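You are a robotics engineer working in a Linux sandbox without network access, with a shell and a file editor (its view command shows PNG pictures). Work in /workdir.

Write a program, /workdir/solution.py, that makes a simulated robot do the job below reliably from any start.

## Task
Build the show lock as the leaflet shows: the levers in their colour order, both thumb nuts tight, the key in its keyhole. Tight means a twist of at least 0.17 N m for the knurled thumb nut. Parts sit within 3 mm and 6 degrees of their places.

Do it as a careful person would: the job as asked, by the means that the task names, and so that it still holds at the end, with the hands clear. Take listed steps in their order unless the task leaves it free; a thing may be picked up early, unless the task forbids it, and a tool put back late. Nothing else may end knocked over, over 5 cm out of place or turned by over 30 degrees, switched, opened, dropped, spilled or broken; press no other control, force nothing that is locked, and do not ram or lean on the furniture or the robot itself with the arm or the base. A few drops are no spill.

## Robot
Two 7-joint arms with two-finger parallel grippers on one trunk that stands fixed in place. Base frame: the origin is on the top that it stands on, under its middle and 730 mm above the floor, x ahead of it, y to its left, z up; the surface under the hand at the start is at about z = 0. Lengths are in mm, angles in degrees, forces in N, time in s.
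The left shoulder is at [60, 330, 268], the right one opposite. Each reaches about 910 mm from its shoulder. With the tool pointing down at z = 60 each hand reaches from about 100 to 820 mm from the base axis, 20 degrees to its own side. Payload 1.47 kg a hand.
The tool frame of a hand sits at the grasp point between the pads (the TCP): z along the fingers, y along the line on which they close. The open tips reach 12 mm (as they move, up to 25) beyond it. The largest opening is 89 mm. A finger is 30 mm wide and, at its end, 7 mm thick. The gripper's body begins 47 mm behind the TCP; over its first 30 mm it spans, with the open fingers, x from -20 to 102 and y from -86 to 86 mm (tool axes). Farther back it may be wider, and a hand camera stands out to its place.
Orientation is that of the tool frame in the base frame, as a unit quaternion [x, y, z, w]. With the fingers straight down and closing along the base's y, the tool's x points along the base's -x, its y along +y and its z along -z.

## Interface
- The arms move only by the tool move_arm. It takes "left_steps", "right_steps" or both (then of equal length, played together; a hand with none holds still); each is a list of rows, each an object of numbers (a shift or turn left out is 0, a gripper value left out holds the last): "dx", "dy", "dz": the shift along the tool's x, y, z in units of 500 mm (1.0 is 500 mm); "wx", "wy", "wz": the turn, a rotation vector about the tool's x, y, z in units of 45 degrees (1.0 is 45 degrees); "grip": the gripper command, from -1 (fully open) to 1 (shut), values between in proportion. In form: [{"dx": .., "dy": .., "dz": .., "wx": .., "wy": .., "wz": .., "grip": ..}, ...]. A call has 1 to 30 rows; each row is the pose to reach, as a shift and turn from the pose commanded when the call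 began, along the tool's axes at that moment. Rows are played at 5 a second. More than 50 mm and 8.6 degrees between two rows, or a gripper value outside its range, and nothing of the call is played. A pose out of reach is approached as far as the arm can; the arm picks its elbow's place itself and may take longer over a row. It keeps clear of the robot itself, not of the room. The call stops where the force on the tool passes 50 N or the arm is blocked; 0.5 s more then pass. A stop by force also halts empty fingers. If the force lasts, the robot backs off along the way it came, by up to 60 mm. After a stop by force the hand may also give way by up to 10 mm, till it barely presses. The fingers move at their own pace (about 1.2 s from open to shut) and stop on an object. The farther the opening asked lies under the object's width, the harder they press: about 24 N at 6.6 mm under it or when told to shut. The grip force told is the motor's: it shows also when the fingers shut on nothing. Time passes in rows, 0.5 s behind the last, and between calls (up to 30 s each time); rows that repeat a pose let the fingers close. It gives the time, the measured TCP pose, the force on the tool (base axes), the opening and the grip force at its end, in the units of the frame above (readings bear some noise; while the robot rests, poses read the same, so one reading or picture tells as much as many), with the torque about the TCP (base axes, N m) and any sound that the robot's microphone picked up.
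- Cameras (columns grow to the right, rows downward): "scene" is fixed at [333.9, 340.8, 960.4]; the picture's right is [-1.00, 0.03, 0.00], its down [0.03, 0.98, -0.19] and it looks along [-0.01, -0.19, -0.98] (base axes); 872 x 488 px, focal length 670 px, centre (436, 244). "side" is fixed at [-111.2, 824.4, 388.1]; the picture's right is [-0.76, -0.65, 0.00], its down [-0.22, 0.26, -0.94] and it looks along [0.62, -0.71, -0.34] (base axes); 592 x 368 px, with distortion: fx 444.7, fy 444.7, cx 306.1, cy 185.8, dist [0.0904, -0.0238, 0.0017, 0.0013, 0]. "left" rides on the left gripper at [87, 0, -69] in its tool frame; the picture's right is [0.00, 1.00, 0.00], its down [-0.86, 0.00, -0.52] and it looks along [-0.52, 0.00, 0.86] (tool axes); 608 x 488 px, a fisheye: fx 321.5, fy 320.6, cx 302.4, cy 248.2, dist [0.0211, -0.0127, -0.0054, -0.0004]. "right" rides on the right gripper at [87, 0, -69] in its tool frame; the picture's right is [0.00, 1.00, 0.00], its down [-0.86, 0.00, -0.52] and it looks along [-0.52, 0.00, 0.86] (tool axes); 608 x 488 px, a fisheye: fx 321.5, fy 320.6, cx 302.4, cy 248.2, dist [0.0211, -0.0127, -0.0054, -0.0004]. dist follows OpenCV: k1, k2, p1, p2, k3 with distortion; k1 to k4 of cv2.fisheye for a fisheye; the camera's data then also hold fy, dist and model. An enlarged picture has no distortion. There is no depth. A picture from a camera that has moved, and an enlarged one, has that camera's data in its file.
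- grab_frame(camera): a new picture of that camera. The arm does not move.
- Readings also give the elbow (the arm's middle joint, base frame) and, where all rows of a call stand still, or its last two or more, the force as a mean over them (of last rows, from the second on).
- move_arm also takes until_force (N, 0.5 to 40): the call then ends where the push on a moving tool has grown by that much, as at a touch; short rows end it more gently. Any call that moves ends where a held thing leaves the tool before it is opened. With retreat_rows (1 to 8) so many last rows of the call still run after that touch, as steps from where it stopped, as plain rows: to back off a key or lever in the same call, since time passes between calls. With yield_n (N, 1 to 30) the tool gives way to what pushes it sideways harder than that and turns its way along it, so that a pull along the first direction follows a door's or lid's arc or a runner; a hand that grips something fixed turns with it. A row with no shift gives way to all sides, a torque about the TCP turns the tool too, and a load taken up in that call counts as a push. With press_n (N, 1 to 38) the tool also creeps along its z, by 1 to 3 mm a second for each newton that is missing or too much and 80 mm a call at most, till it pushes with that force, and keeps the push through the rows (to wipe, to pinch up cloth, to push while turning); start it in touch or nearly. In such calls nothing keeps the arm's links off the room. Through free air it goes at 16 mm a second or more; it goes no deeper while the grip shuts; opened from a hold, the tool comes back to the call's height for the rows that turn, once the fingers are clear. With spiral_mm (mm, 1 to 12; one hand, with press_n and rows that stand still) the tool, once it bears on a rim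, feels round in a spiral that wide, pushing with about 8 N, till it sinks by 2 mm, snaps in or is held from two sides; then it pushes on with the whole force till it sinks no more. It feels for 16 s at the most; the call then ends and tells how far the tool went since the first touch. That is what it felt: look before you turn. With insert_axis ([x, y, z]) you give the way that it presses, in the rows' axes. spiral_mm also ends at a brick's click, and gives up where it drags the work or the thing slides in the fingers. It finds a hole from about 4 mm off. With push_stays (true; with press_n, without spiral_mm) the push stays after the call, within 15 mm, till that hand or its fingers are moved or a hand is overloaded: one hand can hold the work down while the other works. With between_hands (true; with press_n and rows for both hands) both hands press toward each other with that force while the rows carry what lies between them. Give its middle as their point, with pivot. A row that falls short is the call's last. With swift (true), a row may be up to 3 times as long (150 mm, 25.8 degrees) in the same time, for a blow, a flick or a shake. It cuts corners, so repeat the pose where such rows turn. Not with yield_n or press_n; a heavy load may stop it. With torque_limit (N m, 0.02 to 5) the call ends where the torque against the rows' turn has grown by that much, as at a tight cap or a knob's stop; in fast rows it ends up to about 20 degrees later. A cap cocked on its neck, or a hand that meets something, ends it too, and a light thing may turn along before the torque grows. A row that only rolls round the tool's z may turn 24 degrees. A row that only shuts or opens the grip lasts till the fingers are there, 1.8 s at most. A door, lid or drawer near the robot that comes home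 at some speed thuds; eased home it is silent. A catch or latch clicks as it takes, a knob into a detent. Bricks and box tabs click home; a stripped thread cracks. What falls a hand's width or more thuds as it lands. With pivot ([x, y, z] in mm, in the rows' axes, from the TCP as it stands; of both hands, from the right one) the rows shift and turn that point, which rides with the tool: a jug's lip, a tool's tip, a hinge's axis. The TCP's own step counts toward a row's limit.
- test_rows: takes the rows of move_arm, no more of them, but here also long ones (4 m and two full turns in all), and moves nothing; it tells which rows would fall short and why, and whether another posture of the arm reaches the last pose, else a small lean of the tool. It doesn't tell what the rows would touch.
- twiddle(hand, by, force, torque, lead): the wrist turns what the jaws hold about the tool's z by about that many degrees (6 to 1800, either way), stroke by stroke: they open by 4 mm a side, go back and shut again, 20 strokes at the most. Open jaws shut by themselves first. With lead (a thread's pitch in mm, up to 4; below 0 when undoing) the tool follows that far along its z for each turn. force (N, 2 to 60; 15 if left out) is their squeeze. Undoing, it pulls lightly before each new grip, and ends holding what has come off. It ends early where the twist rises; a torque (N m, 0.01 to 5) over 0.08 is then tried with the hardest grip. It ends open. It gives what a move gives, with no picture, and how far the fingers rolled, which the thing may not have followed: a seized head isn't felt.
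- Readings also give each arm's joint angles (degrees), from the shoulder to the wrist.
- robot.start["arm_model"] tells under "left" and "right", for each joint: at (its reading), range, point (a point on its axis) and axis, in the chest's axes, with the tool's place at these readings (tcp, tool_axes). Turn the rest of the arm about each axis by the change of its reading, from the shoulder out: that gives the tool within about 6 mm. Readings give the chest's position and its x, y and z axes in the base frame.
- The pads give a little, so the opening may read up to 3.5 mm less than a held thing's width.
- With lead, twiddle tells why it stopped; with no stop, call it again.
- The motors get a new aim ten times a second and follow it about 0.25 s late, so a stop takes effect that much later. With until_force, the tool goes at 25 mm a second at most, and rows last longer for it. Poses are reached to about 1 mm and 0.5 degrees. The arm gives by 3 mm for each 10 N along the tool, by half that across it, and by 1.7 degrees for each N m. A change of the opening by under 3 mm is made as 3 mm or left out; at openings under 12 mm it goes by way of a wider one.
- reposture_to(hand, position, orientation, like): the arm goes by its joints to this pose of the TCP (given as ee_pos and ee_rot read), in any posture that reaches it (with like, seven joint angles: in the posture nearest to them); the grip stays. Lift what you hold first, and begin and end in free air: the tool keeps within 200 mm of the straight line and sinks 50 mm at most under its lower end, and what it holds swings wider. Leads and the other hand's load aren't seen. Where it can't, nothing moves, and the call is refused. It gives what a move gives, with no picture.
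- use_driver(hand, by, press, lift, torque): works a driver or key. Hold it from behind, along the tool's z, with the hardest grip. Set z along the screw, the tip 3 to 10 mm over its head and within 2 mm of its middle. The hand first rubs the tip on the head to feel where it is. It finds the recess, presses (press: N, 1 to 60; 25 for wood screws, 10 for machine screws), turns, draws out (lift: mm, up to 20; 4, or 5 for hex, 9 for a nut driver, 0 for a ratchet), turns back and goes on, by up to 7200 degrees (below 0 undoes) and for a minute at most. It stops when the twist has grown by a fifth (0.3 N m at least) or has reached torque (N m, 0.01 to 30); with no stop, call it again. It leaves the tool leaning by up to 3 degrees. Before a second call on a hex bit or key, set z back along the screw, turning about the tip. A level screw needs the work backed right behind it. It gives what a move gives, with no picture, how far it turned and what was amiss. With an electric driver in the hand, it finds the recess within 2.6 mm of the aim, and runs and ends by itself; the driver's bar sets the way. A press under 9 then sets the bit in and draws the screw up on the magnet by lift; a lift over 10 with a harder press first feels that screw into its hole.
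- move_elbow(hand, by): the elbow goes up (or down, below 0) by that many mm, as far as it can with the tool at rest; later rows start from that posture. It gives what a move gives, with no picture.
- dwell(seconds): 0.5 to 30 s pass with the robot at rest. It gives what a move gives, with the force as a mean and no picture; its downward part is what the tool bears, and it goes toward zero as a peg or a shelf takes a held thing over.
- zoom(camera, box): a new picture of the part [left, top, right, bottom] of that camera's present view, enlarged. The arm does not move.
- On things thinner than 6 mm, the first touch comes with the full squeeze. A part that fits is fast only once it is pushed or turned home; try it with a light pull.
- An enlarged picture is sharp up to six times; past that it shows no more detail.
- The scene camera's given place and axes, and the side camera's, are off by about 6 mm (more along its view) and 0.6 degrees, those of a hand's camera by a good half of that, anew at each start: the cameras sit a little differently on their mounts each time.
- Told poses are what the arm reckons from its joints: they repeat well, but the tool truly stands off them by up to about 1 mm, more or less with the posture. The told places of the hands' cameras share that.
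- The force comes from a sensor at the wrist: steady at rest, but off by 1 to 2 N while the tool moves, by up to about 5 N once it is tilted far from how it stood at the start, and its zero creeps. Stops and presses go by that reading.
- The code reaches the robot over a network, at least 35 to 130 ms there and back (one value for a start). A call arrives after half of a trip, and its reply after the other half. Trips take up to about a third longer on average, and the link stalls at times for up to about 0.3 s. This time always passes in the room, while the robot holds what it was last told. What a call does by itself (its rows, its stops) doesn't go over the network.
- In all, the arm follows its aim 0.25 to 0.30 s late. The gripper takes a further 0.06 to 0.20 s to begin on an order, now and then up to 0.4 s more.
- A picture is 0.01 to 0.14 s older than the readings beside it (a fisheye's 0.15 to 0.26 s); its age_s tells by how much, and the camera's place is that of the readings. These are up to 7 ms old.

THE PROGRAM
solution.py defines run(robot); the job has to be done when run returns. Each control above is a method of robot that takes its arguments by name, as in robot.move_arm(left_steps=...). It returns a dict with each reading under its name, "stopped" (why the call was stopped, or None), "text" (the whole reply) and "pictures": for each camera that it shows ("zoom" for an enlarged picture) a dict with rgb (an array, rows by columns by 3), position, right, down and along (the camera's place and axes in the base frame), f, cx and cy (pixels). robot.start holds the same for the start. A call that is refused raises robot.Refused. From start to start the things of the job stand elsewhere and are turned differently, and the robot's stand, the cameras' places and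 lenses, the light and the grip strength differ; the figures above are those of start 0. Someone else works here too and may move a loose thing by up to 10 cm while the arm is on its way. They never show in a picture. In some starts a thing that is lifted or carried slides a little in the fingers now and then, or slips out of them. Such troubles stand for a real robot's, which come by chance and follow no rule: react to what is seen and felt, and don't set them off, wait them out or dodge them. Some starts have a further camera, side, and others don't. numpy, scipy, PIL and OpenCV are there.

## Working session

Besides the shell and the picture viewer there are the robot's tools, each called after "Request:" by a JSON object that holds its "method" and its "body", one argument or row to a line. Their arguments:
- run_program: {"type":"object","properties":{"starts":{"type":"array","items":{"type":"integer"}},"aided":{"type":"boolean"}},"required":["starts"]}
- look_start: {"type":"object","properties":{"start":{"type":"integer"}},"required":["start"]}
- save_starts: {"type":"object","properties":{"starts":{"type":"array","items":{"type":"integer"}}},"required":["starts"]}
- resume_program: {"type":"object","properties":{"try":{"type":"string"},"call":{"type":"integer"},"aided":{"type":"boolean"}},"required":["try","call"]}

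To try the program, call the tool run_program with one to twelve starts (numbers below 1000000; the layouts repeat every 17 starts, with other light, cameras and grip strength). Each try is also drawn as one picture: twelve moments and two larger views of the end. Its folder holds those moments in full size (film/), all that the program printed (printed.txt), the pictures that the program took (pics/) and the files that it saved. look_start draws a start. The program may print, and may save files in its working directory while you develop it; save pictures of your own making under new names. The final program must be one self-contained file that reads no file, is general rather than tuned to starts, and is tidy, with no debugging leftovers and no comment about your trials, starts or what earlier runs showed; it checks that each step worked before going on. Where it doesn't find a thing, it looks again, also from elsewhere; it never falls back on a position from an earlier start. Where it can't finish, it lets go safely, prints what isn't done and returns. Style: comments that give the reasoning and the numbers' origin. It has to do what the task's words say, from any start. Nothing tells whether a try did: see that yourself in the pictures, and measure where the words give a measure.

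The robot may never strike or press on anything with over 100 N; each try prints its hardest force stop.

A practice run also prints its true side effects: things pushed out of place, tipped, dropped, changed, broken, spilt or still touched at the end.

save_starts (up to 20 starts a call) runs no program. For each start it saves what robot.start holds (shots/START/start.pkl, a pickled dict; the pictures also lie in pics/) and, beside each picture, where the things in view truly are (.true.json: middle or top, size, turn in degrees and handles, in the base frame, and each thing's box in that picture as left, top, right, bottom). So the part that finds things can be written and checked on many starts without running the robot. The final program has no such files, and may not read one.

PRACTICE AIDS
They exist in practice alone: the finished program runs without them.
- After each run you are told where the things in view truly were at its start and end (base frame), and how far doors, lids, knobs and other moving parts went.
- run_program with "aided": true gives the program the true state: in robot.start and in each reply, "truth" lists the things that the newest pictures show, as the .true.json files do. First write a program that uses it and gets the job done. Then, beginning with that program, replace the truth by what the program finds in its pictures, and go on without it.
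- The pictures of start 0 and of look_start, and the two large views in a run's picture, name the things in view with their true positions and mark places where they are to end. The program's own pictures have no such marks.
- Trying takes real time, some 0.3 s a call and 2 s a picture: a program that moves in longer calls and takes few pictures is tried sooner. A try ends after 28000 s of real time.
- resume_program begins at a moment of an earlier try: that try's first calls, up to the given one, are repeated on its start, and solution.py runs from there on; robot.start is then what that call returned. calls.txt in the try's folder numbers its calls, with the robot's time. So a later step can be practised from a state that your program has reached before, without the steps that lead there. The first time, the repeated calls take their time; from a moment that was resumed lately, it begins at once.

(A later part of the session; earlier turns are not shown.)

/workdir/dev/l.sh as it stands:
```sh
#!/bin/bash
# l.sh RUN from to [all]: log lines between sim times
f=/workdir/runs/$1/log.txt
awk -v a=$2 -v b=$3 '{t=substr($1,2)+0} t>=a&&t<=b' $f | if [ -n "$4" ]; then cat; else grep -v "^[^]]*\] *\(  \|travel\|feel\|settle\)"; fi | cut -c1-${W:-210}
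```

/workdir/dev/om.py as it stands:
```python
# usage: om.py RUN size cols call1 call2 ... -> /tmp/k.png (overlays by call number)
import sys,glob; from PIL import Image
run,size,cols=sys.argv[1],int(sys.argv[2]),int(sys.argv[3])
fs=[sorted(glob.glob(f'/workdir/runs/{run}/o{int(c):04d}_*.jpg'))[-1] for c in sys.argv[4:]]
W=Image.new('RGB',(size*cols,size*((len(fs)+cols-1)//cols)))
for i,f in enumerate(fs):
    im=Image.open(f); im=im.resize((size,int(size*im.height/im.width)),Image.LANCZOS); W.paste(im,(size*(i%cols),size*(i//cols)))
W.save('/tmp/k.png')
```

Request:
{"method": "run_program", "body": {
  "starts": [86,88,92,93,96,97,98,99],
  "aided": true
}}

```text
start 86: the program ran to its end; ended at 690 s after 447 calls; force stops 0; side effects: none; picture: runs/024_start86/film.png
truly, at the start (base frame, mm): show lock case middle [277.0, 306.0, 31.0], turned 165.0 degrees; lock bolt middle [345.0, 472.0, 10.0], turned 1.0 degrees; red lock lever middle [473.0, 362.0, 20.0], turned -7.0 degrees; blue lock lever middle [461.0, 259.0, 20.0], turned -7.0 degrees; gold lock lever middle [449.0, 156.0, 20.0], turned -7.0 degrees; green lock lever middle [467.0, 311.0, 20.0], turned -7.0 degrees; purple lock lever middle [455.0, 207.0, 20.0], turned -7.0 degrees; pivot collar middle [175.0, 169.0, 21.0], turned -76.0 degrees; latch bar middle [233.0, 413.0, 10.0], turned 0.0 degrees; handle follower middle [109.0, 139.0, 16.0], turned -165.0 degrees; keyway sleeve middle [245.0, -12.0, 12.0], turned 129.0 degrees; clear lock cover middle [402.0, 64.0, 22.0], turned 84.0 degrees; show lock key middle [455.0, 454.0, 45.0], turned -82.0 degrees; knurled thumb nut middle [109.0, 411.0, 7.0], turned 8.0 degrees; knurled thumb nut middle [410.0,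 528.0, 7.0], turned -134.0 degrees; key block middle [452.0, 453.0, 15.0], turned -82.0 degrees
truly, at the end (base frame, mm): show lock case middle [312.0, 302.0, 31.0], turned 166.0 degrees; lock bolt middle [345.0, 472.0, 10.0], turned 1.0 degrees; red lock lever middle [473.0, 362.0, 20.0], turned -7.0 degrees; blue lock lever middle [461.0, 259.0, 20.0], turned -7.0 degrees; gold lock lever middle [449.0, 156.0, 20.0], turned -7.0 degrees; green lock lever middle [467.0, 311.0, 20.0], turned -7.0 degrees; purple lock lever middle [455.0, 207.0, 20.0], turned -7.0 degrees; pivot collar middle [175.0, 169.0, 21.0], turned -76.0 degrees; latch bar middle [233.0, 413.0, 10.0], turned 0.0 degrees; handle follower middle [109.0, 139.0, 16.0], turned -165.0 degrees; keyway sleeve middle [317.0, 328.0, 35.0], turned 168.0 degrees; clear lock cover middle [312.0, 302.0, 59.0], turned 165.0 degrees; show lock key middle [315.0, 330.0, 62.0], turned 166.0 degrees; knurled thumb nut middle [109.0, 411.0, 7.0], turned 8.0 degrees; knurled thumb nut middle [410.0, 528.0, 7.0], turned -134.0 degrees; swarf pan middle [369.0, -517.0, 9.0], turned -90.0 degrees
[286s] ! the fingers do not hold the sleeve as they should.
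[593s] ! the key is not to be seen in its place.
[635s] ! the key is not to be seen in its place.
[679s] Giving up: the key is not to be seen in its place. Not done: latch bar, bolt, follower, re
[690s] real 843 s, cpu 72

start 88: the program ran to its end; ended at 1179 s after 717 calls; force stops 0; side effects: none; picture: runs/024_start88/film.png
truly, at the start (base frame, mm): show lock case middle [220.0, 153.0, 31.0], turned -7.0 degrees; lock bolt middle [212.0, 304.0, 10.0], turned -3.0 degrees; red lock lever middle [478.0, 265.0, 20.0], turned 0.0 degrees; blue lock lever middle [478.0, 161.0, 20.0], turned 0.0 degrees; gold lock lever middle [478.0, 57.0, 20.0], turned 0.0 degrees; green lock lever middle [478.0, 213.0, 20.0], turned 0.0 degrees; purple lock lever middle [478.0, 109.0, 20.0], turned 0.0 degrees; pivot collar middle [250.0, 21.0, 21.0], turned -88.0 degrees; latch bar middle [328.0, 395.0, 10.0], turned 69.0 degrees; handle follower middle [236.0, -110.0, 16.0], turned -118.0 degrees; keyway sleeve middle [209.0, 48.0, 12.0], turned 95.0 degrees; clear lock cover middle [358.0, -59.0, 30.0], turned -88.0 degrees; show lock key middle [480.0, 363.0, 45.0], turned -109.0 degrees; knurled thumb nut middle [386.0, 425.0, 7.0], turned -146.0 degrees; knurled thumb nut middle [381.0, 178.0, 7.0], turned 17.0 degrees; cover rest middle [358.0, -59.0, 9.0], turned -88.0 degrees
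truly, at the end (base frame, mm): show lock case middle [220.0, 153.0, 31.0], turned -7.0 degrees; lock bolt middle [212.0, 304.0, 10.0], turned -3.0 degrees; red lock lever middle [478.0, 265.0, 20.0], turned 0.0 degrees; blue lock lever middle [478.0, 161.0, 20.0], turned 0.0 degrees; gold lock lever middle [478.0, 57.0, 20.0], turned 0.0 degrees; green lock lever middle [478.0, 213.0, 20.0], turned 0.0 degrees; purple lock lever middle [478.0, 109.0, 20.0], turned 0.0 degrees; pivot collar middle [250.0, 21.0, 21.0], turned -88.0 degrees; latch bar middle [328.0, 395.0, 10.0], turned 69.0 degrees; handle follower middle [236.0, -110.0, 16.0], turned -118.0 degrees; keyway sleeve middle [220.0, 126.0, 35.0], turned -7.0 degrees; clear lock cover middle [221.0, 152.0, 59.0], turned -7.0 degrees; show lock key middle [220.0, 126.0, 62.0], turned -7.0 degrees; knurled thumb nut middle [386.0, 425.0, 7.0], turned -146.0 degrees; knurled thumb nut middle [381.0, 178.0, 7.0], turned 17.0 degrees; uncut steel key middle [474.0, -492.0, 19.0], turned -90.0 degrees
[542s] ! the key does not go in.
[667s] ! the key is not to be seen in its place.
[843s] DROP
[947s] ! the left arm has fallen short of its goal.
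[1125s] ! the key is not to be seen in its place.
[1166s] The lock is built.
[1178s] real 1328 s, cpu 77

start 92: the program ran to its end; ended at 1283 s after 821 calls; force stops 0; side effects: none; picture: runs/024_start92/film.png
truly, at the start (base frame, mm): show lock case middle [173.0, 157.0, 31.0], turned 99.0 degrees; lock bolt middle [208.0, 308.0, 10.0], turned 8.0 degrees; red lock lever middle [489.0, 260.0, 20.0], turned -1.0 degrees; blue lock lever middle [487.0, 156.0, 20.0], turned -1.0 degrees; gold lock lever middle [485.0, 52.0, 20.0], turned -1.0 degrees; green lock lever middle [488.0, 208.0, 20.0], turned -1.0 degrees; purple lock lever middle [486.0, 104.0, 20.0], turned -1.0 degrees; pivot collar middle [263.0, -2.0, 21.0], turned -101.0 degrees; latch bar middle [203.0, 416.0, 10.0], turned -53.0 degrees; handle follower middle [403.0, 297.0, 16.0], turned 124.0 degrees; keyway sleeve middle [206.0, -72.0, 12.0], turned 57.0 degrees; clear lock cover middle [379.0, 37.0, 27.0], turned 94.0 degrees; show lock key middle [436.0, 388.0, 45.0], turned -115.0 degrees; knurled thumb nut middle [411.0, 149.0, 7.0], turned 134.0 degrees; knurled thumb nut middle [369.0, 390.0, 7.0], turned -81.0 degrees; show lock leaflet middle [647.0, 183.0, 133.0], turned -91.0 degrees
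truly, at the end (base frame, mm): show lock case middle [193.0, 125.0, 31.0], turned 100.0 degrees; lock bolt middle [208.0, 308.0, 10.0], turned 8.0 degrees; red lock lever middle [489.0, 260.0, 20.0], turned -1.0 degrees; blue lock lever middle [487.0, 156.0, 20.0], turned -1.0 degrees; gold lock lever middle [485.0, 52.0, 20.0], turned -1.0 degrees; green lock lever middle [488.0, 208.0, 20.0], turned -1.0 degrees; purple lock lever middle [486.0, 104.0, 20.0], turned -1.0 degrees; pivot collar middle [263.0, -2.0, 21.0], turned -101.0 degrees; latch bar middle [203.0, 416.0, 10.0], turned -53.0 degrees; handle follower middle [403.0, 297.0, 16.0], turned 124.0 degrees; keyway sleeve middle [219.0, 132.0, 35.0], turned 103.0 degrees; clear lock cover middle [194.0, 125.0, 59.0], turned 100.0 degrees; show lock key middle [160.0, -140.0, 3.0], turned 120.0 degrees; knurled thumb nut middle [411.0, 149.0, 7.0], turned 134.0 degrees; knurled thumb nut middle [369.0, 390.0, 7.0], turned -81.0 degrees; uncut steel key middle [474.0, -492.0, 19.0], turned -90.0 degrees
[269s] ! the fingers do not hold the sleeve as they should.
[694s] DROP
[848s] ! the key does not go in.
[1250s] ! the right arm has fallen short of its goal.
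[1250s] Giving up: 10 attempts at the key have failed. Not done: latch bar, bolt, follower, red le
[1283s] real 1422 s, cpu 103

start 93: the program ran to its end; ended at 955 s after 599 calls; force stops 0; side effects: none; picture: runs/024_start93/film.png
truly, at the start (base frame, mm): show lock case middle [276.0, 131.0, 31.0], turned -90.0 degrees; lock bolt middle [233.0, 252.0, 10.0], turned -1.0 degrees; red lock lever middle [428.0, 215.0, 20.0], turned 0.0 degrees; blue lock lever middle [428.0, 111.0, 20.0], turned 0.0 degrees; gold lock lever middle [428.0, 7.0, 20.0], turned 0.0 degrees; green lock lever middle [428.0, 163.0, 20.0], turned 0.0 degrees; purple lock lever middle [428.0, 59.0, 20.0], turned 0.0 degrees; pivot collar middle [265.0, 2.0, 21.0], turned -93.0 degrees; latch bar middle [276.0, 338.0, 10.0], turned -53.0 degrees; handle follower middle [143.0, 2.0, 16.0], turned -38.0 degrees; keyway sleeve middle [128.0, 119.0, 12.0], turned 14.0 degrees; clear lock cover middle [197.0, -129.0, 21.0], turned 3.0 degrees; show lock key middle [378.0, 307.0, 45.0], turned -71.0 degrees; knurled thumb nut middle [533.0, 333.0, 7.0], turned 58.0 degrees; knurled thumb nut middle [125.0, 261.0, 7.0], turned 74.0 degrees; show lock leaflet middle [595.0, 72.0, 133.0], turned -88.0 degrees
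truly, at the end (base frame, mm): show lock case middle [276.0, 131.0, 31.0], turned -90.0 degrees; lock bolt middle [233.0, 252.0, 10.0], turned -1.0 degrees; red lock lever middle [428.0, 215.0, 20.0], turned 0.0 degrees; blue lock lever middle [428.0, 111.0, 20.0], turned 0.0 degrees; gold lock lever middle [428.0, 7.0, 20.0], turned 0.0 degrees; green lock lever middle [428.0, 163.0, 20.0], turned 0.0 degrees; purple lock lever middle [428.0, 59.0, 20.0], turned 0.0 degrees; pivot collar middle [265.0, 2.0, 21.0], turned -93.0 degrees; latch bar middle [276.0, 338.0, 10.0], turned -53.0 degrees; handle follower middle [143.0, 2.0, 16.0], turned -38.0 degrees; keyway sleeve middle [249.0, 129.0, 35.0], turned -90.0 degrees; clear lock cover middle [276.0, 131.0, 59.0], turned -90.0 degrees; show lock key middle [321.0, -20.0, 3.0], turned 120.0 degrees; knurled thumb nut middle [533.0, 333.0, 7.0], turned 58.0 degrees; knurled thumb nut middle [125.0, 261.0, 7.0], turned 74.0 degrees; carriage leaflet middle [593.0, -439.0, 133.0], turned -90.0 degrees
[574s] DROP
[818s] ! the left arm has fallen short of its goal.
[903s] ! the left arm has fallen short of its goal.
[945s] ! no arm can reach the place of the key.
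[947s] ! no arm can reach the place of the key.
[950s] Giving up: no arm can reach the place of the key. Not done: latch bar, bolt, follower, red
[954s] real 1263 s, cpu 194

start 96: the program ran to its end; ended at 5298 s after 1800 calls; force stops 0; side effects: none; picture: runs/024_start96/film.png
truly, at the start (base frame, mm): show lock case middle [355.0, 130.0, 31.0], turned 90.0 degrees; lock bolt middle [203.0, -6.0, 10.0], turned 99.0 degrees; red lock lever middle [478.0, 215.0, 20.0], turned 0.0 degrees; blue lock lever middle [478.0, 111.0, 20.0], turned 0.0 degrees; gold lock lever middle [478.0, 7.0, 20.0], turned 0.0 degrees; green lock lever middle [478.0, 163.0, 20.0], turned 0.0 degrees; purple lock lever middle [478.0, 59.0, 20.0], turned 0.0 degrees; pivot collar middle [139.0, 90.0, 21.0], turned -122.0 degrees; latch bar middle [293.0, 307.0, 10.0], turned 69.0 degrees; handle follower middle [265.0, -165.0, 16.0], turned 115.0 degrees; keyway sleeve middle [274.0, -42.0, 12.0], turned -8.0 degrees; clear lock cover middle [413.0, -75.0, 30.0], turned 50.0 degrees; show lock key middle [437.0, 320.0, 45.0], turned -119.0 degrees; knurled thumb nut middle [194.0, 110.0, 7.0], turned -60.0 degrees; knurled thumb nut middle [362.0, 257.0, 7.0], turned -20.0 degrees; cover rest middle [399.0, -101.0, 9.0], turned -80.0 degrees
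truly, at the end (base frame, mm): show lock case middle [355.0, 130.0, 31.0], turned 90.0 degrees; lock bolt middle [203.0, -6.0, 10.0], turned 99.0 degrees; red lock lever middle [478.0, 215.0, 20.0], turned 0.0 degrees; blue lock lever middle [478.0, 111.0, 20.0], turned 0.0 degrees; gold lock lever middle [478.0, 7.0, 20.0], turned 0.0 degrees; green lock lever middle [478.0, 163.0, 20.0], turned 0.0 degrees; purple lock lever middle [478.0, 59.0, 20.0], turned 0.0 degrees; pivot collar middle [139.0, 90.0, 21.0], turned -122.0 degrees; latch bar middle [293.0, 307.0, 10.0], turned 69.0 degrees; handle follower middle [265.0, -165.0, 16.0], turned 115.0 degrees; keyway sleeve middle [382.0, 131.0, 35.0], turned 91.0 degrees; clear lock cover middle [355.0, 129.0, 59.0], turned 90.0 degrees; show lock key middle [382.0, 131.0, 62.0], turned 89.0 degrees; knurled thumb nut middle [194.0, 110.0, 7.0], turned -60.0 degrees; knurled thumb nut middle [362.0, 257.0, 7.0], turned -20.0 degrees; brass pattern key middle [474.0, -478.0, 19.0], turned -90.0 degrees
[579s] DROP
[5144s] ! the part has slipped out of the fingers.
[5286s] The lock is built.
[5298s] real 7735 s, cpu 3679

start 97: the program ran to its end; ended at 762 s after 527 calls; force stops 0; side effects: none; picture: runs/024_start97/film.png
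truly, at the start (base frame, mm): show lock case middle [277.0, 167.0, 31.0], turned 175.0 degrees; lock bolt middle [192.0, 314.0, 10.0], turned 3.0 degrees; red lock lever middle [478.0, 265.0, 20.0], turned 0.0 degrees; blue lock lever middle [478.0, 161.0, 20.0], turned 0.0 degrees; gold lock lever middle [478.0, 57.0, 20.0], turned 0.0 degrees; green lock lever middle [478.0, 213.0, 20.0], turned 0.0 degrees; purple lock lever middle [478.0, 109.0, 20.0], turned 0.0 degrees; pivot collar middle [286.0, 28.0, 21.0], turned -96.0 degrees; latch bar middle [185.0, 376.0, 10.0], turned -2.0 degrees; handle follower middle [71.0, 127.0, 16.0], turned 96.0 degrees; keyway sleeve middle [249.0, -22.0, 12.0], turned 60.0 degrees; clear lock cover middle [348.0, -73.0, 30.0], turned -177.0 degrees; show lock key middle [343.0, 334.0, 45.0], turned -76.0 degrees; knurled thumb nut middle [333.0, 274.0, 7.0], turned 15.0 degrees; knurled thumb nut middle [338.0, 426.0, 7.0], turned 176.0 degrees; show lock leaflet middle [638.0, 107.0, 133.0], turned -90.0 degrees
truly, at the end (base frame, mm): show lock case middle [277.0, 167.0, 31.0], turned 175.0 degrees; lock bolt middle [192.0, 314.0, 10.0], turned 3.0 degrees; red lock lever middle [478.0, 265.0, 20.0], turned 0.0 degrees; blue lock lever middle [478.0, 161.0, 20.0], turned 0.0 degrees; gold lock lever middle [478.0, 57.0, 20.0], turned 0.0 degrees; green lock lever middle [478.0, 213.0, 20.0], turned 0.0 degrees; purple lock lever middle [478.0, 109.0, 20.0], turned 0.0 degrees; pivot collar middle [286.0, 28.0, 21.0], turned -96.0 degrees; latch bar middle [185.0, 376.0, 10.0], turned -2.0 degrees; handle follower middle [71.0, 127.0, 16.0], turned 96.0 degrees; keyway sleeve middle [278.0, 194.0, 35.0], turned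 175.0 degrees; clear lock cover middle [278.0, 167.0, 59.0], turned 175.0 degrees; show lock key middle [278.0, 194.0, 62.0], turned 175.0 degrees; knurled thumb nut middle [333.0, 274.0, 7.0], turned 15.0 degrees; knurled thumb nut middle [338.0, 426.0, 7.0], turned 176.0 degrees; uncut steel key middle [474.0, -492.0, 19.0], turned -90.0 degrees
[524s] DROP
[749s] The lock is built.
[762s] real 968 s, cpu 53

start 98: the program ran to its end; ended at 781 s after 529 calls; force stops 0; side effects: none; picture: runs/024_start98/film.png
truly, at the start (base frame, mm): show lock case middle [242.0, 117.0, 31.0], turned -179.0 degrees; lock bolt middle [296.0, 230.0, 10.0], turned -171.0 degrees; red lock lever middle [487.0, 219.0, 20.0], turned 0.0 degrees; blue lock lever middle [487.0, 115.0, 20.0], turned 0.0 degrees; gold lock lever middle [487.0, 11.0, 20.0], turned 0.0 degrees; green lock lever middle [487.0, 167.0, 20.0], turned 0.0 degrees; purple lock lever middle [487.0, 63.0, 20.0], turned 0.0 degrees; pivot collar middle [235.0, -60.0, 21.0], turned -120.0 degrees; latch bar middle [327.0, 316.0, 10.0], turned 164.0 degrees; handle follower middle [118.0, 70.0, 16.0], turned 101.0 degrees; keyway sleeve middle [172.0, -55.0, 12.0], turned -73.0 degrees; clear lock cover middle [376.0, -79.0, 30.0], turned 87.0 degrees; show lock key middle [488.0, 298.0, 45.0], turned -113.0 degrees; knurled thumb nut middle [416.0, 364.0, 7.0], turned 52.0 degrees; knurled thumb nut middle [412.0, 163.0, 7.0], turned 20.0 degrees; key block middle [485.0, 299.0, 15.0], turned -113.0 degrees
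truly, at the end (base frame, mm): show lock case middle [242.0, 117.0, 31.0], turned -179.0 degrees; lock bolt middle [296.0, 230.0, 10.0], turned -171.0 degrees; red lock lever middle [487.0, 219.0, 20.0], turned 0.0 degrees; blue lock lever middle [487.0, 115.0, 20.0], turned 0.0 degrees; gold lock lever middle [487.0, 11.0, 20.0], turned 0.0 degrees; green lock lever middle [487.0, 167.0, 20.0], turned 0.0 degrees; purple lock lever middle [487.0, 63.0, 20.0], turned 0.0 degrees; pivot collar middle [235.0, -60.0, 21.0], turned -120.0 degrees; latch bar middle [327.0, 316.0, 10.0], turned 164.0 degrees; handle follower middle [118.0, 70.0, 16.0], turned 101.0 degrees; keyway sleeve middle [240.0, 144.0, 35.0], turned -180.0 degrees; clear lock cover middle [243.0, 118.0, 59.0], turned -179.0 degrees; show lock key middle [241.0, 145.0, 62.0], turned -180.0 degrees; knurled thumb nut middle [416.0, 364.0, 7.0], turned 52.0 degrees; knurled thumb nut middle [412.0, 163.0, 7.0], turned 20.0 degrees; brass pattern key middle [474.0, -478.0, 19.0], turned -90.0 degrees
[598s] DROP
[768s] The lock is built.
[781s] real 987 s, cpu 53

start 99: the program ran to its end; ended at 964 s after 584 calls; force stops 0; side effects: none; picture: runs/024_start99/film.png
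truly, at the start (base frame, mm): show lock case middle [349.0, 191.0, 31.0], turned -91.0 degrees; lock bolt middle [175.0, 236.0, 10.0], turned -14.0 degrees; red lock lever middle [474.0, 277.0, 20.0], turned 0.0 degrees; blue lock lever middle [473.0, 173.0, 20.0], turned 0.0 degrees; gold lock lever middle [472.0, 69.0, 20.0], turned 0.0 degrees; green lock lever middle [473.0, 225.0, 20.0], turned 0.0 degrees; purple lock lever middle [473.0, 121.0, 20.0], turned 0.0 degrees; pivot collar middle [309.0, 66.0, 21.0], turned -89.0 degrees; latch bar middle [226.0, 334.0, 10.0], turned -34.0 degrees; handle follower middle [161.0, 129.0, 16.0], turned -175.0 degrees; keyway sleeve middle [482.0, -10.0, 12.0], turned -59.0 degrees; clear lock cover middle [337.0, -79.0, 26.0], turned 176.0 degrees; show lock key middle [367.0, 378.0, 45.0], turned -77.0 degrees; knurled thumb nut middle [137.0, 380.0, 7.0], turned -56.0 degrees; knurled thumb nut middle [526.0, 349.0, 7.0], turned 168.0 degrees; key block middle [364.0, 378.0, 15.0], turned -77.0 degrees
truly, at the end (base frame, mm): show lock case middle [349.0, 191.0, 31.0], turned -91.0 degrees; lock bolt middle [175.0, 236.0, 10.0], turned -14.0 degrees; red lock lever middle [474.0, 277.0, 20.0], turned 0.0 degrees; blue lock lever middle [473.0, 173.0, 20.0], turned 0.0 degrees; gold lock lever middle [472.0, 69.0, 20.0], turned 0.0 degrees; green lock lever middle [473.0, 225.0, 20.0], turned 0.0 degrees; purple lock lever middle [473.0, 121.0, 20.0], turned 0.0 degrees; pivot collar middle [309.0, 66.0, 21.0], turned -89.0 degrees; latch bar middle [226.0, 334.0, 10.0], turned -34.0 degrees; handle follower middle [161.0, 129.0, 16.0], turned -175.0 degrees; keyway sleeve middle [322.0, 190.0, 35.0],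 turned -91.0 degrees; clear lock cover middle [348.0, 191.0, 59.0], turned -91.0 degrees; show lock key middle [321.0, 190.0, 62.0], turned -91.0 degrees; knurled thumb nut middle [137.0, 380.0, 7.0], turned -56.0 degrees; knurled thumb nut middle [526.0, 349.0, 7.0], turned 168.0 degrees; uncut steel key middle [474.0, -492.0, 19.0], turned -90.0 degrees
[544s] DROP
[949s] The lock is built.
[964s] real 1289 s, cpu 254
```

```bash
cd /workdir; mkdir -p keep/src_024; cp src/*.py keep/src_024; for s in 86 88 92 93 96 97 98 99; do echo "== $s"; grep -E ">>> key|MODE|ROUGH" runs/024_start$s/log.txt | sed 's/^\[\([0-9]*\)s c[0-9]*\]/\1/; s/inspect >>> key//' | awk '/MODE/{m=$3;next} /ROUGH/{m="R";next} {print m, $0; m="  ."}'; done
```

```text
== 86
 490  [0.3 0.2] [ 0.3 -0.1  0.   0.1 -0.1 -0. ]
plain 529  [0.2 0.7] [ 0.2  0.1 -0.   0.2 -0.6  0.2]
R 565  [0.4 0.6] [ 0.3  0.4 -0.   0.1 -0.6  0.2]
  . 593  [2.  4.6] [-0.8  0.9  0.1  4.2  1.8  0.3]
  . 635  [4.6 2.2] [ 5.4 -0.7  0.   0.1 -1.2  1.9]
  . 679  [5.2 3. ] [ 5.8 -2.4  0.  -1.6 -1.3 -2.2]
== 88
 408  [0.4 0.5] [-0.1  0.5 -0.   0.2  0.4  0.2]
plain 457  [0.3 0.6] [-0.1  0.1 -0.   0.4  0.5  0.2]
R 634  [1.3 4.7] [-0.5  1.8  0.1  4.6  0.   1.2]
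  . 667  [3.1 3.2] [ 0.2 -1.6 -0.1  2.2 -0.8  2.2]
  . 696  [0.9 2.3] [ 0.8 -0.6  0.1 -0.1 -2.3 -0.1]
plain 749  [0.5 0.6] [ 0.3  0.5  0.   0.1 -0.5  0.2]
R 786  [0.4 0.5] [ 0.2  0.   0.   0.3  0.2 -0.3]
  . 808  [0.5 0.5] [ 0.2  0.   0.   0.3  0.4 -0.3]
drop 1125  [2.6 3.5] [ 0.4 -0.2 -0.   3.4 -0.1 -0.5]
  . 1166  [0.5 1.8] [-0.4 -0.4  0.  -1.   1.2 -0.8]
== 92
 468  [0.3 0.8] [-0.   0.1  0.  -0.1  0.5 -0.6]
plain 512  [0.5 1.4] [-0.2  0.1  0.  -0.1  1.  -1. ]
R 550  [0.4 0.5] [0.1 0.2 0.  0.2 0.4 0. ]
  . 571  [0.4 1.2] [-0.1  0.1  0.  -0.1  0.8 -0.9]
plain 610  [0.5 2.2] [-0.5  0.   0.   0.1  1.5 -1.7]
R 650  [0.3 0.6] [ 0.2  0.3 -0.   0.1 -0.5  0.4]
  . 673  [0.4 0.9] [ 0.3  0.3 -0.  -0.  -0.8  0.4]
== 93
 361  [0.4 0.5] [-0.2 -0.1  0.   0.3  0.3  0.2]
plain 400  [0.4 0.8] [-0.2  0.3 -0.   0.1  0.7  0.2]
R 438  [0.4 0.7] [-0.2  0.3 -0.   0.1  0.6  0.2]
  . 458  [0.1 0.6] [-0.3  0.1  0.   0.1  0.5  0.3]
plain 498  [0.4 0.3] [-0.3 -0.2  0.   0.2  0.3  0.1]
R 534  [0.4 0.9] [-0.2  0.4 -0.   0.1  0.6  0.7]
  . 554  [0.3 0.9] [-0.1  0.5 -0.   0.3  0.5  0.6]
== 96
 356  [0.5 1.1] [ 0.1  0.3 -0.   0.  -0.6 -1. ]
plain 396  [0.2 0.6] [ 0.1  0.1 -0.   0.4 -0.3 -0.3]
R 435  [0.3 0.8] [ 0.1 -0.3  0.  -0.  -0.4 -0.7]
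  . 456  [0.2 0.7] [ 0.  -0.2  0.   0.  -0.2 -0.7]
plain 498  [0.4 0.9] [ 0.   0.4 -0.  -0.1 -0.1 -0.9]
R 536  [0.2 0.6] [ 0.1  0.3 -0.   0.3 -0.5 -0.3]
  . 558  [1.8 2.9] [-0.   0.1  0.   2.8  0.2 -0.5]
drop 5286  [0.9 3.5] [ 1.  -0.3  0.1 -0.2 -2.7 -2.1]
== 97
 317  [0.1 0.6] [0.  0.3 0.  0.5 0.2 0.2]
plain 355  [0.1 0.4] [ 0.   0.4 -0.   0.4  0.   0.1]
R 389  [0.7 0.7] [ 0.3  0.7 -0.   0.  -0.7  0. ]
  . 409  [0.7 0.3] [ 0.2  0.7 -0.   0.1 -0.2  0.1]
plain 449  [0.5 0.9] [ 0.2 -0.   0.  -0.8 -0.4  0. ]
R 482  [0.6 0.3] [ 0.2  0.7  0.   0.2 -0.1  0.2]
  . 504  [0.6 0.3] [ 0.2  0.7  0.   0.2 -0.1  0.2]
drop 749  [0.9 1.2] [ 0.2 -0.8 -0.  -0.1 -1.   0.7]
== 98
 384  [0.4 0.6] [ 0.  -0.1  0.   0.5  0.1 -0.3]
plain 424  [0.4 0.3] [ 0.1  0.6 -0.   0.2 -0.2 -0.1]
R 459  [0.3 0.2] [ 0.2  0.3  0.  -0.1 -0.2 -0.1]
  . 483  [0.4 0.4] [ 0.1  0.6 -0.   0.3 -0.3 -0.2]
plain 522  [0.6 0.6] [ 0.2  0.7 -0.   0.1 -0.6 -0.1]
R 557  [0.2 0.4] [0.1 0.1 0.  0.3 0.2 0.1]
  . 578  [0.2 0.3] [ 0.1  0.   0.   0.3 -0.  -0. ]
drop 768  [0.9 2.9] [ 0.9 -0.1  0.1  0.5 -2.6 -1.2]
== 99
 320  [0.4 0.3] [-0.2 -0.4  0.   0.   0.3 -0. ]
plain 362  [0.1 0.3] [-0.2 -0.   0.   0.1  0.2 -0.2]
R 400  [0.1 0.6] [-0.3  0.1  0.   0.   0.5 -0.3]
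  . 424  [0.4 0.7] [-0.2  0.3 -0.   0.1  0.7  0.1]
plain 463  [0.4 0.3] [-0.2 -0.2  0.   0.1  0.1  0.3]
R 500  [0.5 0.5] [-0.2  0.5 -0.   0.1  0.4 -0.3]
  . 521  [0.4 0.4] [-0.2  0.5  0.   0.1  0.3 -0.2]
drop 949  [0.7 2.4] [ 0.3 -0.3  0.1  0.1 -1.4 -1.9]
```

```bash
cd /workdir; W=200 dev/l.sh 024_start86 565 690 all | grep -v "test:\|settle\|feel\|reposture" | cut -c1-170 | head -50
```

```text
[565s c356]   fit CASE 0.84 (312.0,302.3,0.0 y165.5 l0.1)
[565s c357]   fit KEY 0.88 (316.6,329.1,22.7 y165.7 l0.7)
[565s c357] inspect >>> key [0.4 0.6] [ 0.3  0.4 -0.   0.1 -0.6  0.2]
[568s c359] travel left [ -0. 258. 216. -14.] J [  4. -44.  -4. 156.  -3.  68. -12.] elbow [-106.  346.  515.]
[569s c361]   fit CASE 0.85 (311.9,302.1,0.0 y165.5 l0.0)
[588s c374]   fit CASE 0.84 (311.8,302.2,-0.0 y165.5 l0.0)
[588s c375]   fit KEY 0.90 (317.2,328.7,22.7 y165.9 l4.3)
[592s c377] travel left [ -1. 239. 163.  10.] J [ -8. -75.  18. 181.  17.  54.   2.] elbow [-205.  279.  394.]
[593s c379]   fit CASE 0.97 (311.6,302.4,0.0 y165.5 l0.1)
[593s c380]   fit KEY 0.79 (317.1,328.5,22.8 y165.8 l4.6)
[593s c380] inspect >>> key [2.  4.6] [-0.8  0.9  0.1  4.2  1.8  0.3]
[593s c380] install TROUBLE the key is not to be seen in its place
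[593s c380] PRINT Another attempt is needed: the key is not to be seen in its place.
[595s c381] recover done
[600s c383] travel left [ -0. 257. 215. -14.] J [-10. -45.   8. 156.   6.  69. -20.] elbow [-108.  294.  511.]
[601s c385]   fit CASE 0.83 (311.7,302.1,0.0 y165.5 l0.1)
[616s c395]   fit CASE 0.79 (311.5,302.2,0.0 y165.5 l0.1)
[616s c396]   fit KEY 0.44 (316.7,328.8,22.7 y166.6 l2.0)
[616s c396]   fit KEY 0.67 (312.0,331.0,22.7 y165.1 l1.1)
[620s c398] travel left [ -1. 239. 163.  13.] J [ -8. -74.  19. 180.  17.  54.   5.] elbow [-203.  277.  396.]
[622s c400]   fit CASE 0.88 (311.8,302.3,0.0 y165.5 l0.1)
[622s c401]   fit KEY 0.39 (316.8,328.8,22.7 y163.9 l1.4)
[622s c401]   fit KEY 0.53 (312.4,332.4,22.7 y166.4 l1.5)
[626s c403] travel left [  3. 244. 162. -50.] J [ -2. -59. -18. 174.   2.  53. -62.] elbow [-167.  338.  461.]
[627s c405]   fit CASE 0.94 (311.6,301.8,-0.0 y165.6 l0.1)
[627s c406]   fit KEY 0.37 (316.5,328.9,22.8 y167.7 l0.4)
[627s c406]   fit KEY 0.52 (312.0,331.9,22.8 y164.7 l1.0)
[634s c408] travel left [ -4. 247. 163.  60.] J [-20. -64.  43. 170.  24.  59.  51.] elbow [-159.  211.  430.]
[635s c410]   fit CASE 0.91 (311.7,302.6,-0.0 y165.5 l0.1)
[635s c411]   fit KEY 0.53 (316.5,328.8,22.8 y161.8 l8.6)
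[635s c411]   fit KEY 0.60 (311.6,331.8,22.6 y167.3 l1.2)
[635s c411] inspect >>> key [4.6 2.2] [ 5.4 -0.7  0.   0.1 -1.2  1.9]
[635s c411] install TROUBLE the key is not to be seen in its place
[635s c411] PRINT Another attempt is needed: the key is not to be seen in its place.
[637s c412] recover done
[644s c414] travel left [ -0. 257. 214. -14.] J [-11. -45.   9. 156.   7.  69. -21.] elbow [-105.  290.  513.]
[645s c416]   fit CASE 0.88 (311.9,302.1,-0.0 y165.5 l0.0)
[662s c427]   fit CASE 0.85 (311.8,302.2,0.0 y165.5 l0.0)
[662s c428]   fit KEY 0.42 (317.0,329.0,22.7 y166.3 l1.3)
[662s c428]   fit KEY 0.65 (311.6,330.8,22.7 y165.1 l1.2)
[665s c430] travel left [ -0. 239. 163.   2.] J [-12. -76.  18. 181.  22.  55. -13.] elbow [-202.  260.  390.]
[666s c432]   fit CASE 0.96 (311.9,302.2,-0.0 y165.5 l0.1)
[666s c433]   fit KEY 0.43 (317.1,329.7,22.7 y166.0 l1.1)
[666s c433]   fit KEY 0.47 (311.9,329.9,22.7 y167.8 l1.3)
[671s c435] travel left [  3. 242. 163. -40.] J [-10. -62.  -6. 176.  12.  53. -56.] elbow [-172.  296.  452.]
[672s c437]   fit CASE 0.96 (311.6,302.0,-0.0 y165.5 l0.0)
[672s c438]   fit KEY 0.40 (316.6,328.9,22.7 y166.4 l0.9)
[672s c438]   fit KEY 0.49 (311.6,331.2,22.7 y167.9 l0.8)
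[678s c440] travel left [ -4. 247. 162.  63.] J [-26. -68.  49. 169.  32.  62.  48.] elbow [-157.  181.  408.]
[679s c442]   fit CASE 0.91 (311.5,302.7,0.0 y165.5 l0.1)
```

```bash
cd /workdir; python3 dev/om.py 024_start86 400 3 357 375 396 401 411 428; sed -n '361,376p' runs/024_start86/calls.txt | cut -c1-80 | tr '\n' ';'
```

```text
361 569.4 s grab_frame;362 571.4 s move_arm;363 574.0 s move_arm;364 575.3 s move_arm;365 576.5 s move_arm;366 577.7 s move_arm;367 578.8 s move_arm;368 580.0 s move_arm;369 581.0 s move_arm;370 583.0 s dwell;371 584.4 s move_arm;372 587.4 s move_arm;373 588.4 s dwell;374 588.5 s grab_frame;375 588.6 s zoom;376 588.8 s test_rows;
```

View /tmp/k.png

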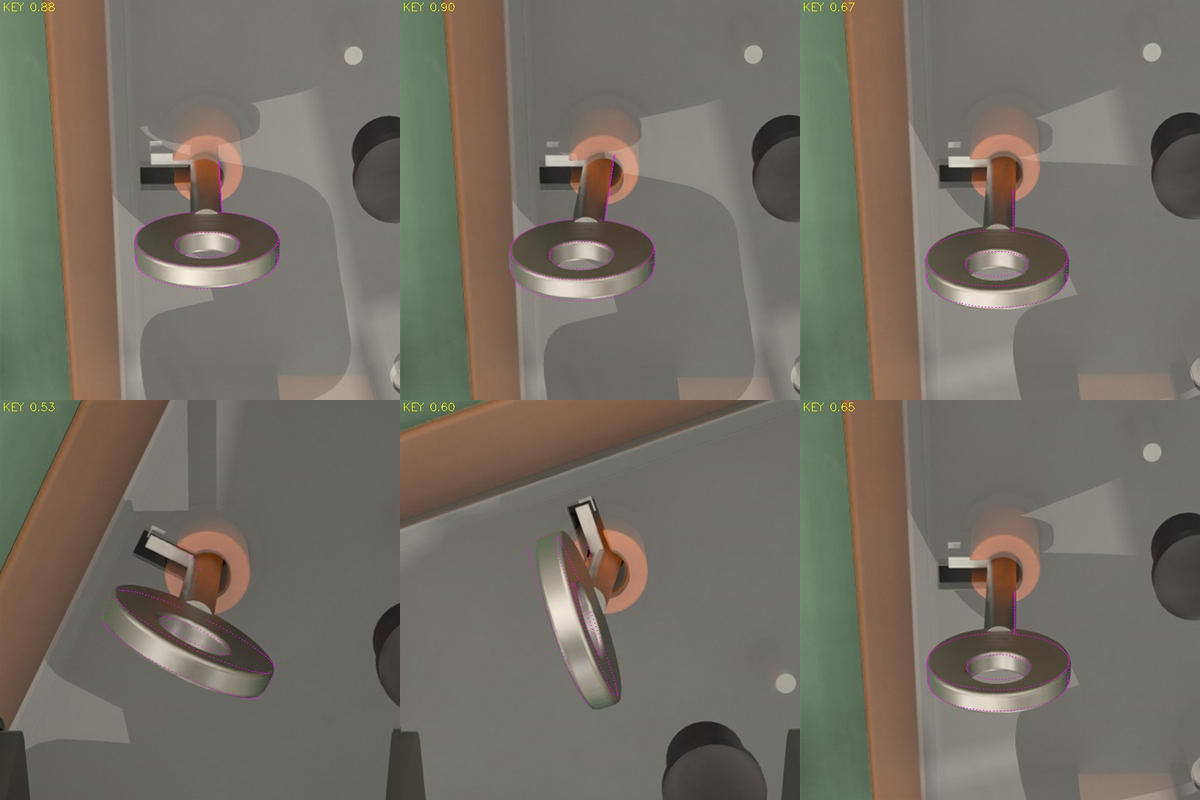

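```bash
cd /workdir; W=200 dev/l.sh 024_start88 458 545 all | grep -v "test:\|settle\|reposture\|move_arm\|fit CASE" | cut -c1-130 | head -30; echo; W=200 dev/l.sh 024_start92 694 1250 all | grep -v "test:\|settle\|reposture\|move_arm\|fit \|travel" | cut -c1-170 | head -48
```

```text
[460s c279] travel left [-52. 262. 215.  45.] J [ 44. -43.   7. 154.   5.  68.  40.] elbow [-60. 437. 519.]
[462s c281]   fit KEY 0.91 (219.7,125.6,22.7 y-7.3 l0.6)
[467s c284] feel left -0.35 off [-0.33 -0.11 -0.33  0.1   0.14  0.22] F [0.1, -0.4, -0.2]
[470s c287]   fit KEY 0.91 (219.2,125.6,22.8 y-7.3 l0.5)
[470s c287] look_at_held key change [-0.55 -0.28 -0.05 -0.28  0.01  0.  ] gap 25.5
[475s c289] travel left [-52. 260. 176.  44.] J [ 44. -41.   8. 160.   6.  61.  40.] elbow [-55. 431. 523.]
[476s c291]   fit KEY 0.61 (219.9,125.4,98.8 y-7.4 l0.2)
[476s c291]   fit KEY 0.65 (220.6,125.4,100.6 y-7.5 l1.0)
[476s c291] look_at_held key change [-0.04  0.01  0.61 -0.15  0.19  0.08] gap 25.5
[481s c294] feel left -0.37 off [-0.43 -0.73 -0.35  0.08  0.21  0.07] F [0.2, -0.5, -0.3]
[483s c296]   fit KEY 0.59 (218.7,124.6,55.1 y-7.4 l1.3)
[483s c296]   fit KEY 0.64 (220.9,124.6,53.7 y-7.5 l2.2)
[483s c296] look_at_held key change [ 0.34 -0.05 -0.48 -0.13 -0.99  0.03] gap 25.5
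[487s c299] feel left 29.79 off [-0.45  0.23 29.79  0.   -0.   -0.  ] F [0.2, -0.1, 0.0]
[489s c300] feel left 29.79 off [-0.77  0.08 29.79  0.   -0.   -0.  ] F [0.3, -0.4, 0.3]
[491s c303]   fit KEY 0.68 (220.3,124.8,54.8 y-7.3 l0.1)
[491s c303]   fit KEY 0.65 (219.7,124.1,55.6 y-7.4 l1.5)
[491s c303] look_at_held key change [-0.04 -0.28  0.17 -0.05  0.17 -0.11] gap 25.5
[496s c306] feel left 28.98 off [ 0.33 -0.08 28.99  0.   -0.   -0.  ] F [0.1, -0.5, -0.2]
[497s c307] feel left 28.88 off [-0.44  0.22 28.87  0.   -0.   -0.  ] F [0.2, 0.1, -0.2]
[500s c310]   fit KEY 0.67 (218.5,125.4,54.3 y-7.3 l1.1)
[500s c310]   fit KEY 0.67 (218.5,125.4,54.7 y-7.4 l1.5)
[500s c310] look_at_held key change [ 0.29  0.06 -0.22 -0.13 -0.82 -0.09] gap 25.5
[508s c315] feel left 29.77 off [-0.99  0.54 29.75 -0.   -0.    0.  ] F [0.3, -0.2, 0.1]
[509s c316] feel left 29.77 off [-1.03  0.24 29.76 -0.   -0.    0.  ] F [0.4, 0.0, -0.3]
[512s c319]   fit KEY 0.68 (222.5,125.3,54.0 y-7.4 l1.4)
[512s c319]   fit KEY 0.70 (222.1,125.3,53.4 y-7.4 l1.8)
[512s c319] look_at_held key change [-0.55  0.08  0.51  0.12  1.56  0.04] gap 25.5
[518s c323] feel left 25.54 off [-0.26  0.44 25.54 -0.01 -0.11  0.  ] F [0.6, -0.5, -0.2]
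[519s c324] feel left 25.44 off [-0.15  0.12 25.44  0.01  0.11 -0.  ] F [0.0, -0.3, -0.1]

[694s c464] PRINT DROP
[728s c487] fallen? key [310. 290.  46.] True 0.79 (268.7,277.5,-8.0 y-175.4 l81.7)
[728s c488] fallen? key [201. 464.  46.] True 0.45 (154.1,481.2,-30.6 y-142.6 l49.5)
[728s c489] fallen? key [164. 169.  46.] True 0.55 (167.5,193.3,67.7 y-76.8 l70.1)
[728s c490] fallen? key [233.  77.  46.] True 0.48 (244.8,166.0,68.5 y10.7 l85.5)
[743s c495] confirm key True (267.9,276.4,3.5 y-77.8 l90.5)
[743s c495] find key (267.9,276.4,3.5 y-77.8 l90.5)
[743s c497] plan === key (267.9,276.4,3.5 y-77.8 l90.5) left cost 23.5 gap 35.8 pick [  -6.  276.   30. -159.    5.   45.   -2.] place [-54. 280.  94. -27.]
[765s c505] feel left -0.18 off [-0.09 -0.21 -0.18  0.23  0.08 -0.36] F [-0.1, -0.1, 0.2]
[770s c509] feel left 2.04 off [-1.38  0.18  1.49 -0.    0.   -0.  ] F [-0.1, -0.2, 0.8]
[772s c511] look_at_held key change [ 0.28  0.21 -0.07  0.02 -0.03 -0.21] gap 26.0
[786s c516] look_at_held key change [-0.24 -0.37  0.78  0.2   0.7   0.12] gap 26.0
[792s c519] feel left -0.11 off [ 0.38 -0.19 -0.5  -0.   -0.1   0.12] F [-0.2, -0.1, -0.2]
[793s c521] look_at_held key change [ 0.    0.07  0.13  0.13 -0.11 -0.31] gap 26.0
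[799s c525] feel left 29.26 off [21.12  0.63 20.26 -0.13 -0.08 -0.12] F [0.0, 0.0, 0.4]
[800s c526] feel left 29.26 off [20.87 -0.24 20.52  0.   -0.   -0.  ] F [0.0, -0.1, 0.4]
[803s c529] look_at_held key change [ 0.19 -0.11 -0.23  0.07 -0.67  0.03] gap 26.0
[807s c532] feel left 29.79 off [21.44  0.66 20.69 -0.04 -0.11  0.1 ] F [0.2, 0.2, 0.7]
[808s c533] feel left 29.79 off [21.09 -0.3  21.04  0.04  0.11 -0.1 ] F [-0.1, 0.0, 0.7]
[811s c536] look_at_held key change [-0.14  0.27  0.48 -0.02  0.35 -0.21] gap 26.0
[816s c539] feel left 28.06 off [19.88  0.26 19.81 -0.    0.   -0.  ] F [0.0, 0.1, 0.5]
[817s c540] feel left 28.06 off [19.89  0.16 19.8  -0.    0.   -0.  ] F [0.1, 0.1, 0.6]
[820s c543] look_at_held key change [-0.02 -0.24 -0.35  0.13 -0.07  0.17] gap 26.0
[827s c547] feel left 29.24 off [20.72  0.23 20.63 -0.06  0.01 -0.15] F [0.1, -0.1, 0.5]
[828s c548] feel left 29.24 off [20.91 -0.1  20.44  0.06 -0.01  0.15] F [0.1, -0.1, 0.6]
[830s c551] look_at_held key change [-0.2   0.09 -0.11  0.12  0.5  -0.24] gap 26.0
[836s c554] feel left 29.44 off [20.61 -0.46 21.03 -0.11  0.04 -0.05] F [-0.1, -0.2, 0.9]
[837s c555] feel left 29.34 off [20.85 -0.08 20.64 -0.    0.   -0.  ] F [0.1, -0.2, 0.7]
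[839s c558] look_at_held key change [ 0.09  0.08  0.26 -0.05 -0.41  0.03] gap 26.0
[845s c562] feel left 29.30 off [21.5   0.18 19.93 -0.    0.   -0.  ] F [0.1, -0.1, 0.7]
[846s c563] feel left 29.30 off [20.81 -0.11 20.64  0.11 -0.04  0.05] F [-0.1, -0.1, 1.0]
[848s c564] install TROUBLE the key does not go in
[848s c564] PRINT Another attempt is needed: the key does not go in.
[852s c567] free_place (300.2,81.4,3.4 y-99.4 l90.4)(300.2,81.4,3.0 y-179.7 l90.0)
[866s c571] feel left 0.91 off [-0.72  0.69  0.55 -0.12 -0.26 -0.14] F [-1.0, 0.1, 3.1]
[870s c573] recover done
[870s c577] plan === key (300.2,81.4,3.0 y-179.7 l90.0) left cost 25.3 gap 35.8 pick [-36. 300.  30. -49.  -6.  45.   2.] place [-54. 279.  94. -27.]
[900s c599] fallen? key [294. 130.  46.] True 0.88 (306.0,82.2,6.4 y149.4 l92.2)
[900s c600] fallen? key [188. 152.  46.] True 0.33 (217.7,182.4,78.2 y-149.4 l100.3)
[900s c601] fallen? key [165. 173.  46.] True 0.35 (235.9,205.6,66.0 y-79.3 l88.7)
[913s c606] confirm key True (306.5,82.2,3.0 y-174.7 l90.0)
[913s c606] find key (306.5,82.2,3.0 y-174.7 l90.0)
[931s c613] plan === key (306.5,82.2,3.0 y-174.7 l90.0) right cost 4.5 gap 35.8 pick [ 63. 534.  26.  32.  -0.  -0.  -0.] RELAY w25.8
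[948s c621] feel left -0.14 off [-0.14  0.47 -0.14 -0.14 -0.03  0.28] F [-0.2, 0.1, -0.5]
[952s c624] feel left 0.89 off [-0.12  0.29  0.89  0.    0.   -0.  ] F [-0.1, -0.5, 0.3]
[954s c626] look_at_held key change [-0.07 -0.01  0.03 -0.06  0.15 -1.4 ] gap 26.0
[958s c628] free_place (158.9,-101.4,3.0 y4.0 l89.8)(158.9,-101.4,3.0 y1.6 l90.0)
[976s c632] feel left 1.41 off [1.66 1.75 1.44 0.24 0.08 0.16] F [-0.4, 0.1, 0.4]
```

```bash
cd /workdir; W=200 dev/l.sh 024_start96 579 5150 | grep -v "look_at_held" | cut -c1-150 | awk 'NR<28 || /True \(|plan|find/' | head -60
```

```text
[579s c407] PRINT DROP
[608s c430] fallen? key [456. 259.  46.] True 0.80 (510.8,233.8,-1.9 y-158.0 l84.5)
[608s c431] fallen? key [473. 395.  46.] True 0.32 (535.9,421.8,0.9 y94.3 l76.3)
[608s c432] fallen? key [333. 178.  46.] True 0.54 (335.1,199.6,64.1 y-88.6 l69.3)
[608s c433] fallen? key [385.  75.  46.] True 0.58 (423.0,80.2,52.6 y-0.1 l81.7)
[639s c445] confirm key False None
[661s c457] confirm key False None
[667s c462] fallen? key [455. 262.  46.] True 0.81 (511.7,232.9,2.3 y-89.8 l89.8)
[667s c463] fallen? key [384.  74.  46.] True 0.44 (410.2,156.2,73.5 y-7.1 l108.8)
[667s c464] fallen? key [414. 262.  23.] True 0.28 (382.8,235.5,2.4 y-83.6 l89.1)
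[667s c464] fallen? key [414. 262.  23.] False 0.33 (482.5,250.4,31.1 y-94.9 l108.2)
[722s c476] confirm key False None
[728s c481] fallen? key [453. 254.  46.] True 0.50 (514.1,233.6,4.8 y-68.5 l91.4)
[728s c481] fallen? key [453. 254.  46.] False 0.58 (417.0,259.8,12.3 y85.4 l92.5)
[728s c482] fallen? key [333. 179.  46.] True 0.31 (317.3,191.2,71.5 y0.6 l83.6)
[728s c483] fallen? key [385.  76.  46.] True 0.53 (420.9,148.0,44.7 y179.0 l72.4)
[728s c484] fallen? key [414. 262.  23.] True 0.61 (404.2,302.0,8.8 y77.4 l97.4)
[728s c484] fallen? key [414. 262.  23.] False 0.45 (409.1,297.4,14.0 y68.7 l97.3)
[819s c497] confirm key False None
[844s c509] confirm key False None
[855s c515] fallen? key [414. 262.  23.] True 0.52 (419.7,228.5,-3.1 y53.3 l88.0)
[855s c515] fallen? key [414. 262.  23.] False 0.46 (489.1,253.8,21.6 y-98.0 l96.6)
[899s c521] fallen? key [256. 422.  46.] True 0.40 (297.8,420.2,3.4 y90.7 l82.5)
[899s c522] fallen? key [386.  75.  46.] True 0.38 (394.7,152.8,70.0 y84.8 l91.7)
[899s c523] fallen? key [414. 262.  23.] True 0.52 (424.9,257.7,-6.4 y-82.7 l89.1)
[899s c523] fallen? key [414. 262.  23.] False 0.47 (482.9,257.6,3.9 y90.5 l65.9)
[938s c528] fallen? key [451. 262.  46.] True 0.55 (511.9,243.4,6.3 y-96.9 l91.9)
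[1753s c692] confirm key True (415.7,260.6,11.1 y84.4 l88.5)
[1753s c693] find key (415.7,260.6,11.1 y84.4 l88.5)
[1766s c697] plan === key (415.7,260.6,11.1 y84.4 l88.5) NONE
[1775s c705] plan_drag === key (415.7,260.6,11.1 y84.4 l88.5) to (415.7,275.6,11.1 y84.4 l88.5) left cost 4.0 (459.4,256.3,49.4 y-0.0 l180.0)
[2454s c902] confirm key True (416.0,259.9,11.1 y85.1 l88.5)
[2454s c903] find key (416.0,259.9,11.1 y85.1 l88.5)
[2468s c908] plan === key (416.0,259.9,11.1 y85.1 l88.5) NONE
[2477s c916] plan_drag === key (416.0,259.9,11.1 y85.1 l88.5) to (412.2,274.4,11.1 y85.1 l88.5) left cost 4.0 (459.8,256.1,49.4 y-0.0 l180.0)
[3118s c1109] confirm key True (416.1,259.8,11.1 y85.1 l88.5)
[3118s c1110] find key (416.1,259.8,11.1 y85.1 l88.5)
[3132s c1115] plan === key (416.1,259.8,11.1 y85.1 l88.5) NONE
[3142s c1123] plan_drag === key (416.1,259.8,11.1 y85.1 l88.5) to (405.5,270.4,11.1 y85.1 l88.5) left cost 4.0 (459.8,256.1,49.4 y-0.0 l180.0)
[3786s c1281] confirm key True (416.3,259.8,11.1 y85.0 l88.5)
[3786s c1282] find key (416.3,259.8,11.1 y85.0 l88.5)
[3801s c1287] plan === key (416.3,259.8,11.1 y85.0 l88.5) NONE
[3810s c1295] plan_drag === key (416.3,259.8,11.1 y85.0 l88.5) to (401.8,263.6,11.1 y85.0 l88.5) left cost 4.0 (460.0,256.0,49.4 y-0.0 l180.0)
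[4990s c1610] confirm key True (416.6,260.9,11.1 y84.4 l88.5)
[4990s c1611] find key (416.6,260.9,11.1 y84.4 l88.5)
[5002s c1615] plan === key (416.6,260.9,11.1 y84.4 l88.5) NONE
[5013s c1623] plan_drag === key (416.6,260.9,11.1 y84.4 l88.5) to (424.1,273.9,11.1 y84.4 l88.5) left cost 4.1 (460.3,256.6,49.4 y-30.0 l180.0)
[5069s c1661] confirm key True (418.7,271.0,3.1 y-91.0 l90.1)
[5069s c1662] find key (418.7,271.0,3.1 y-91.0 l90.1)
[5069s c1664] plan === key (418.7,271.0,3.1 y-91.0 l90.1) left cost 10.5 gap 30.8 pick [ -8. 427.  26.   7.   0.  -0.  -0.] RELAY w25.8
[5111s c1686] plan === key (398.7,286.2,3.0 y-151.0 l90.0) left cost 21.8 gap 35.8 pick [  3. 303.  30. -69.   6.  45.  -2.] place [-28. 365.  94. 118
```

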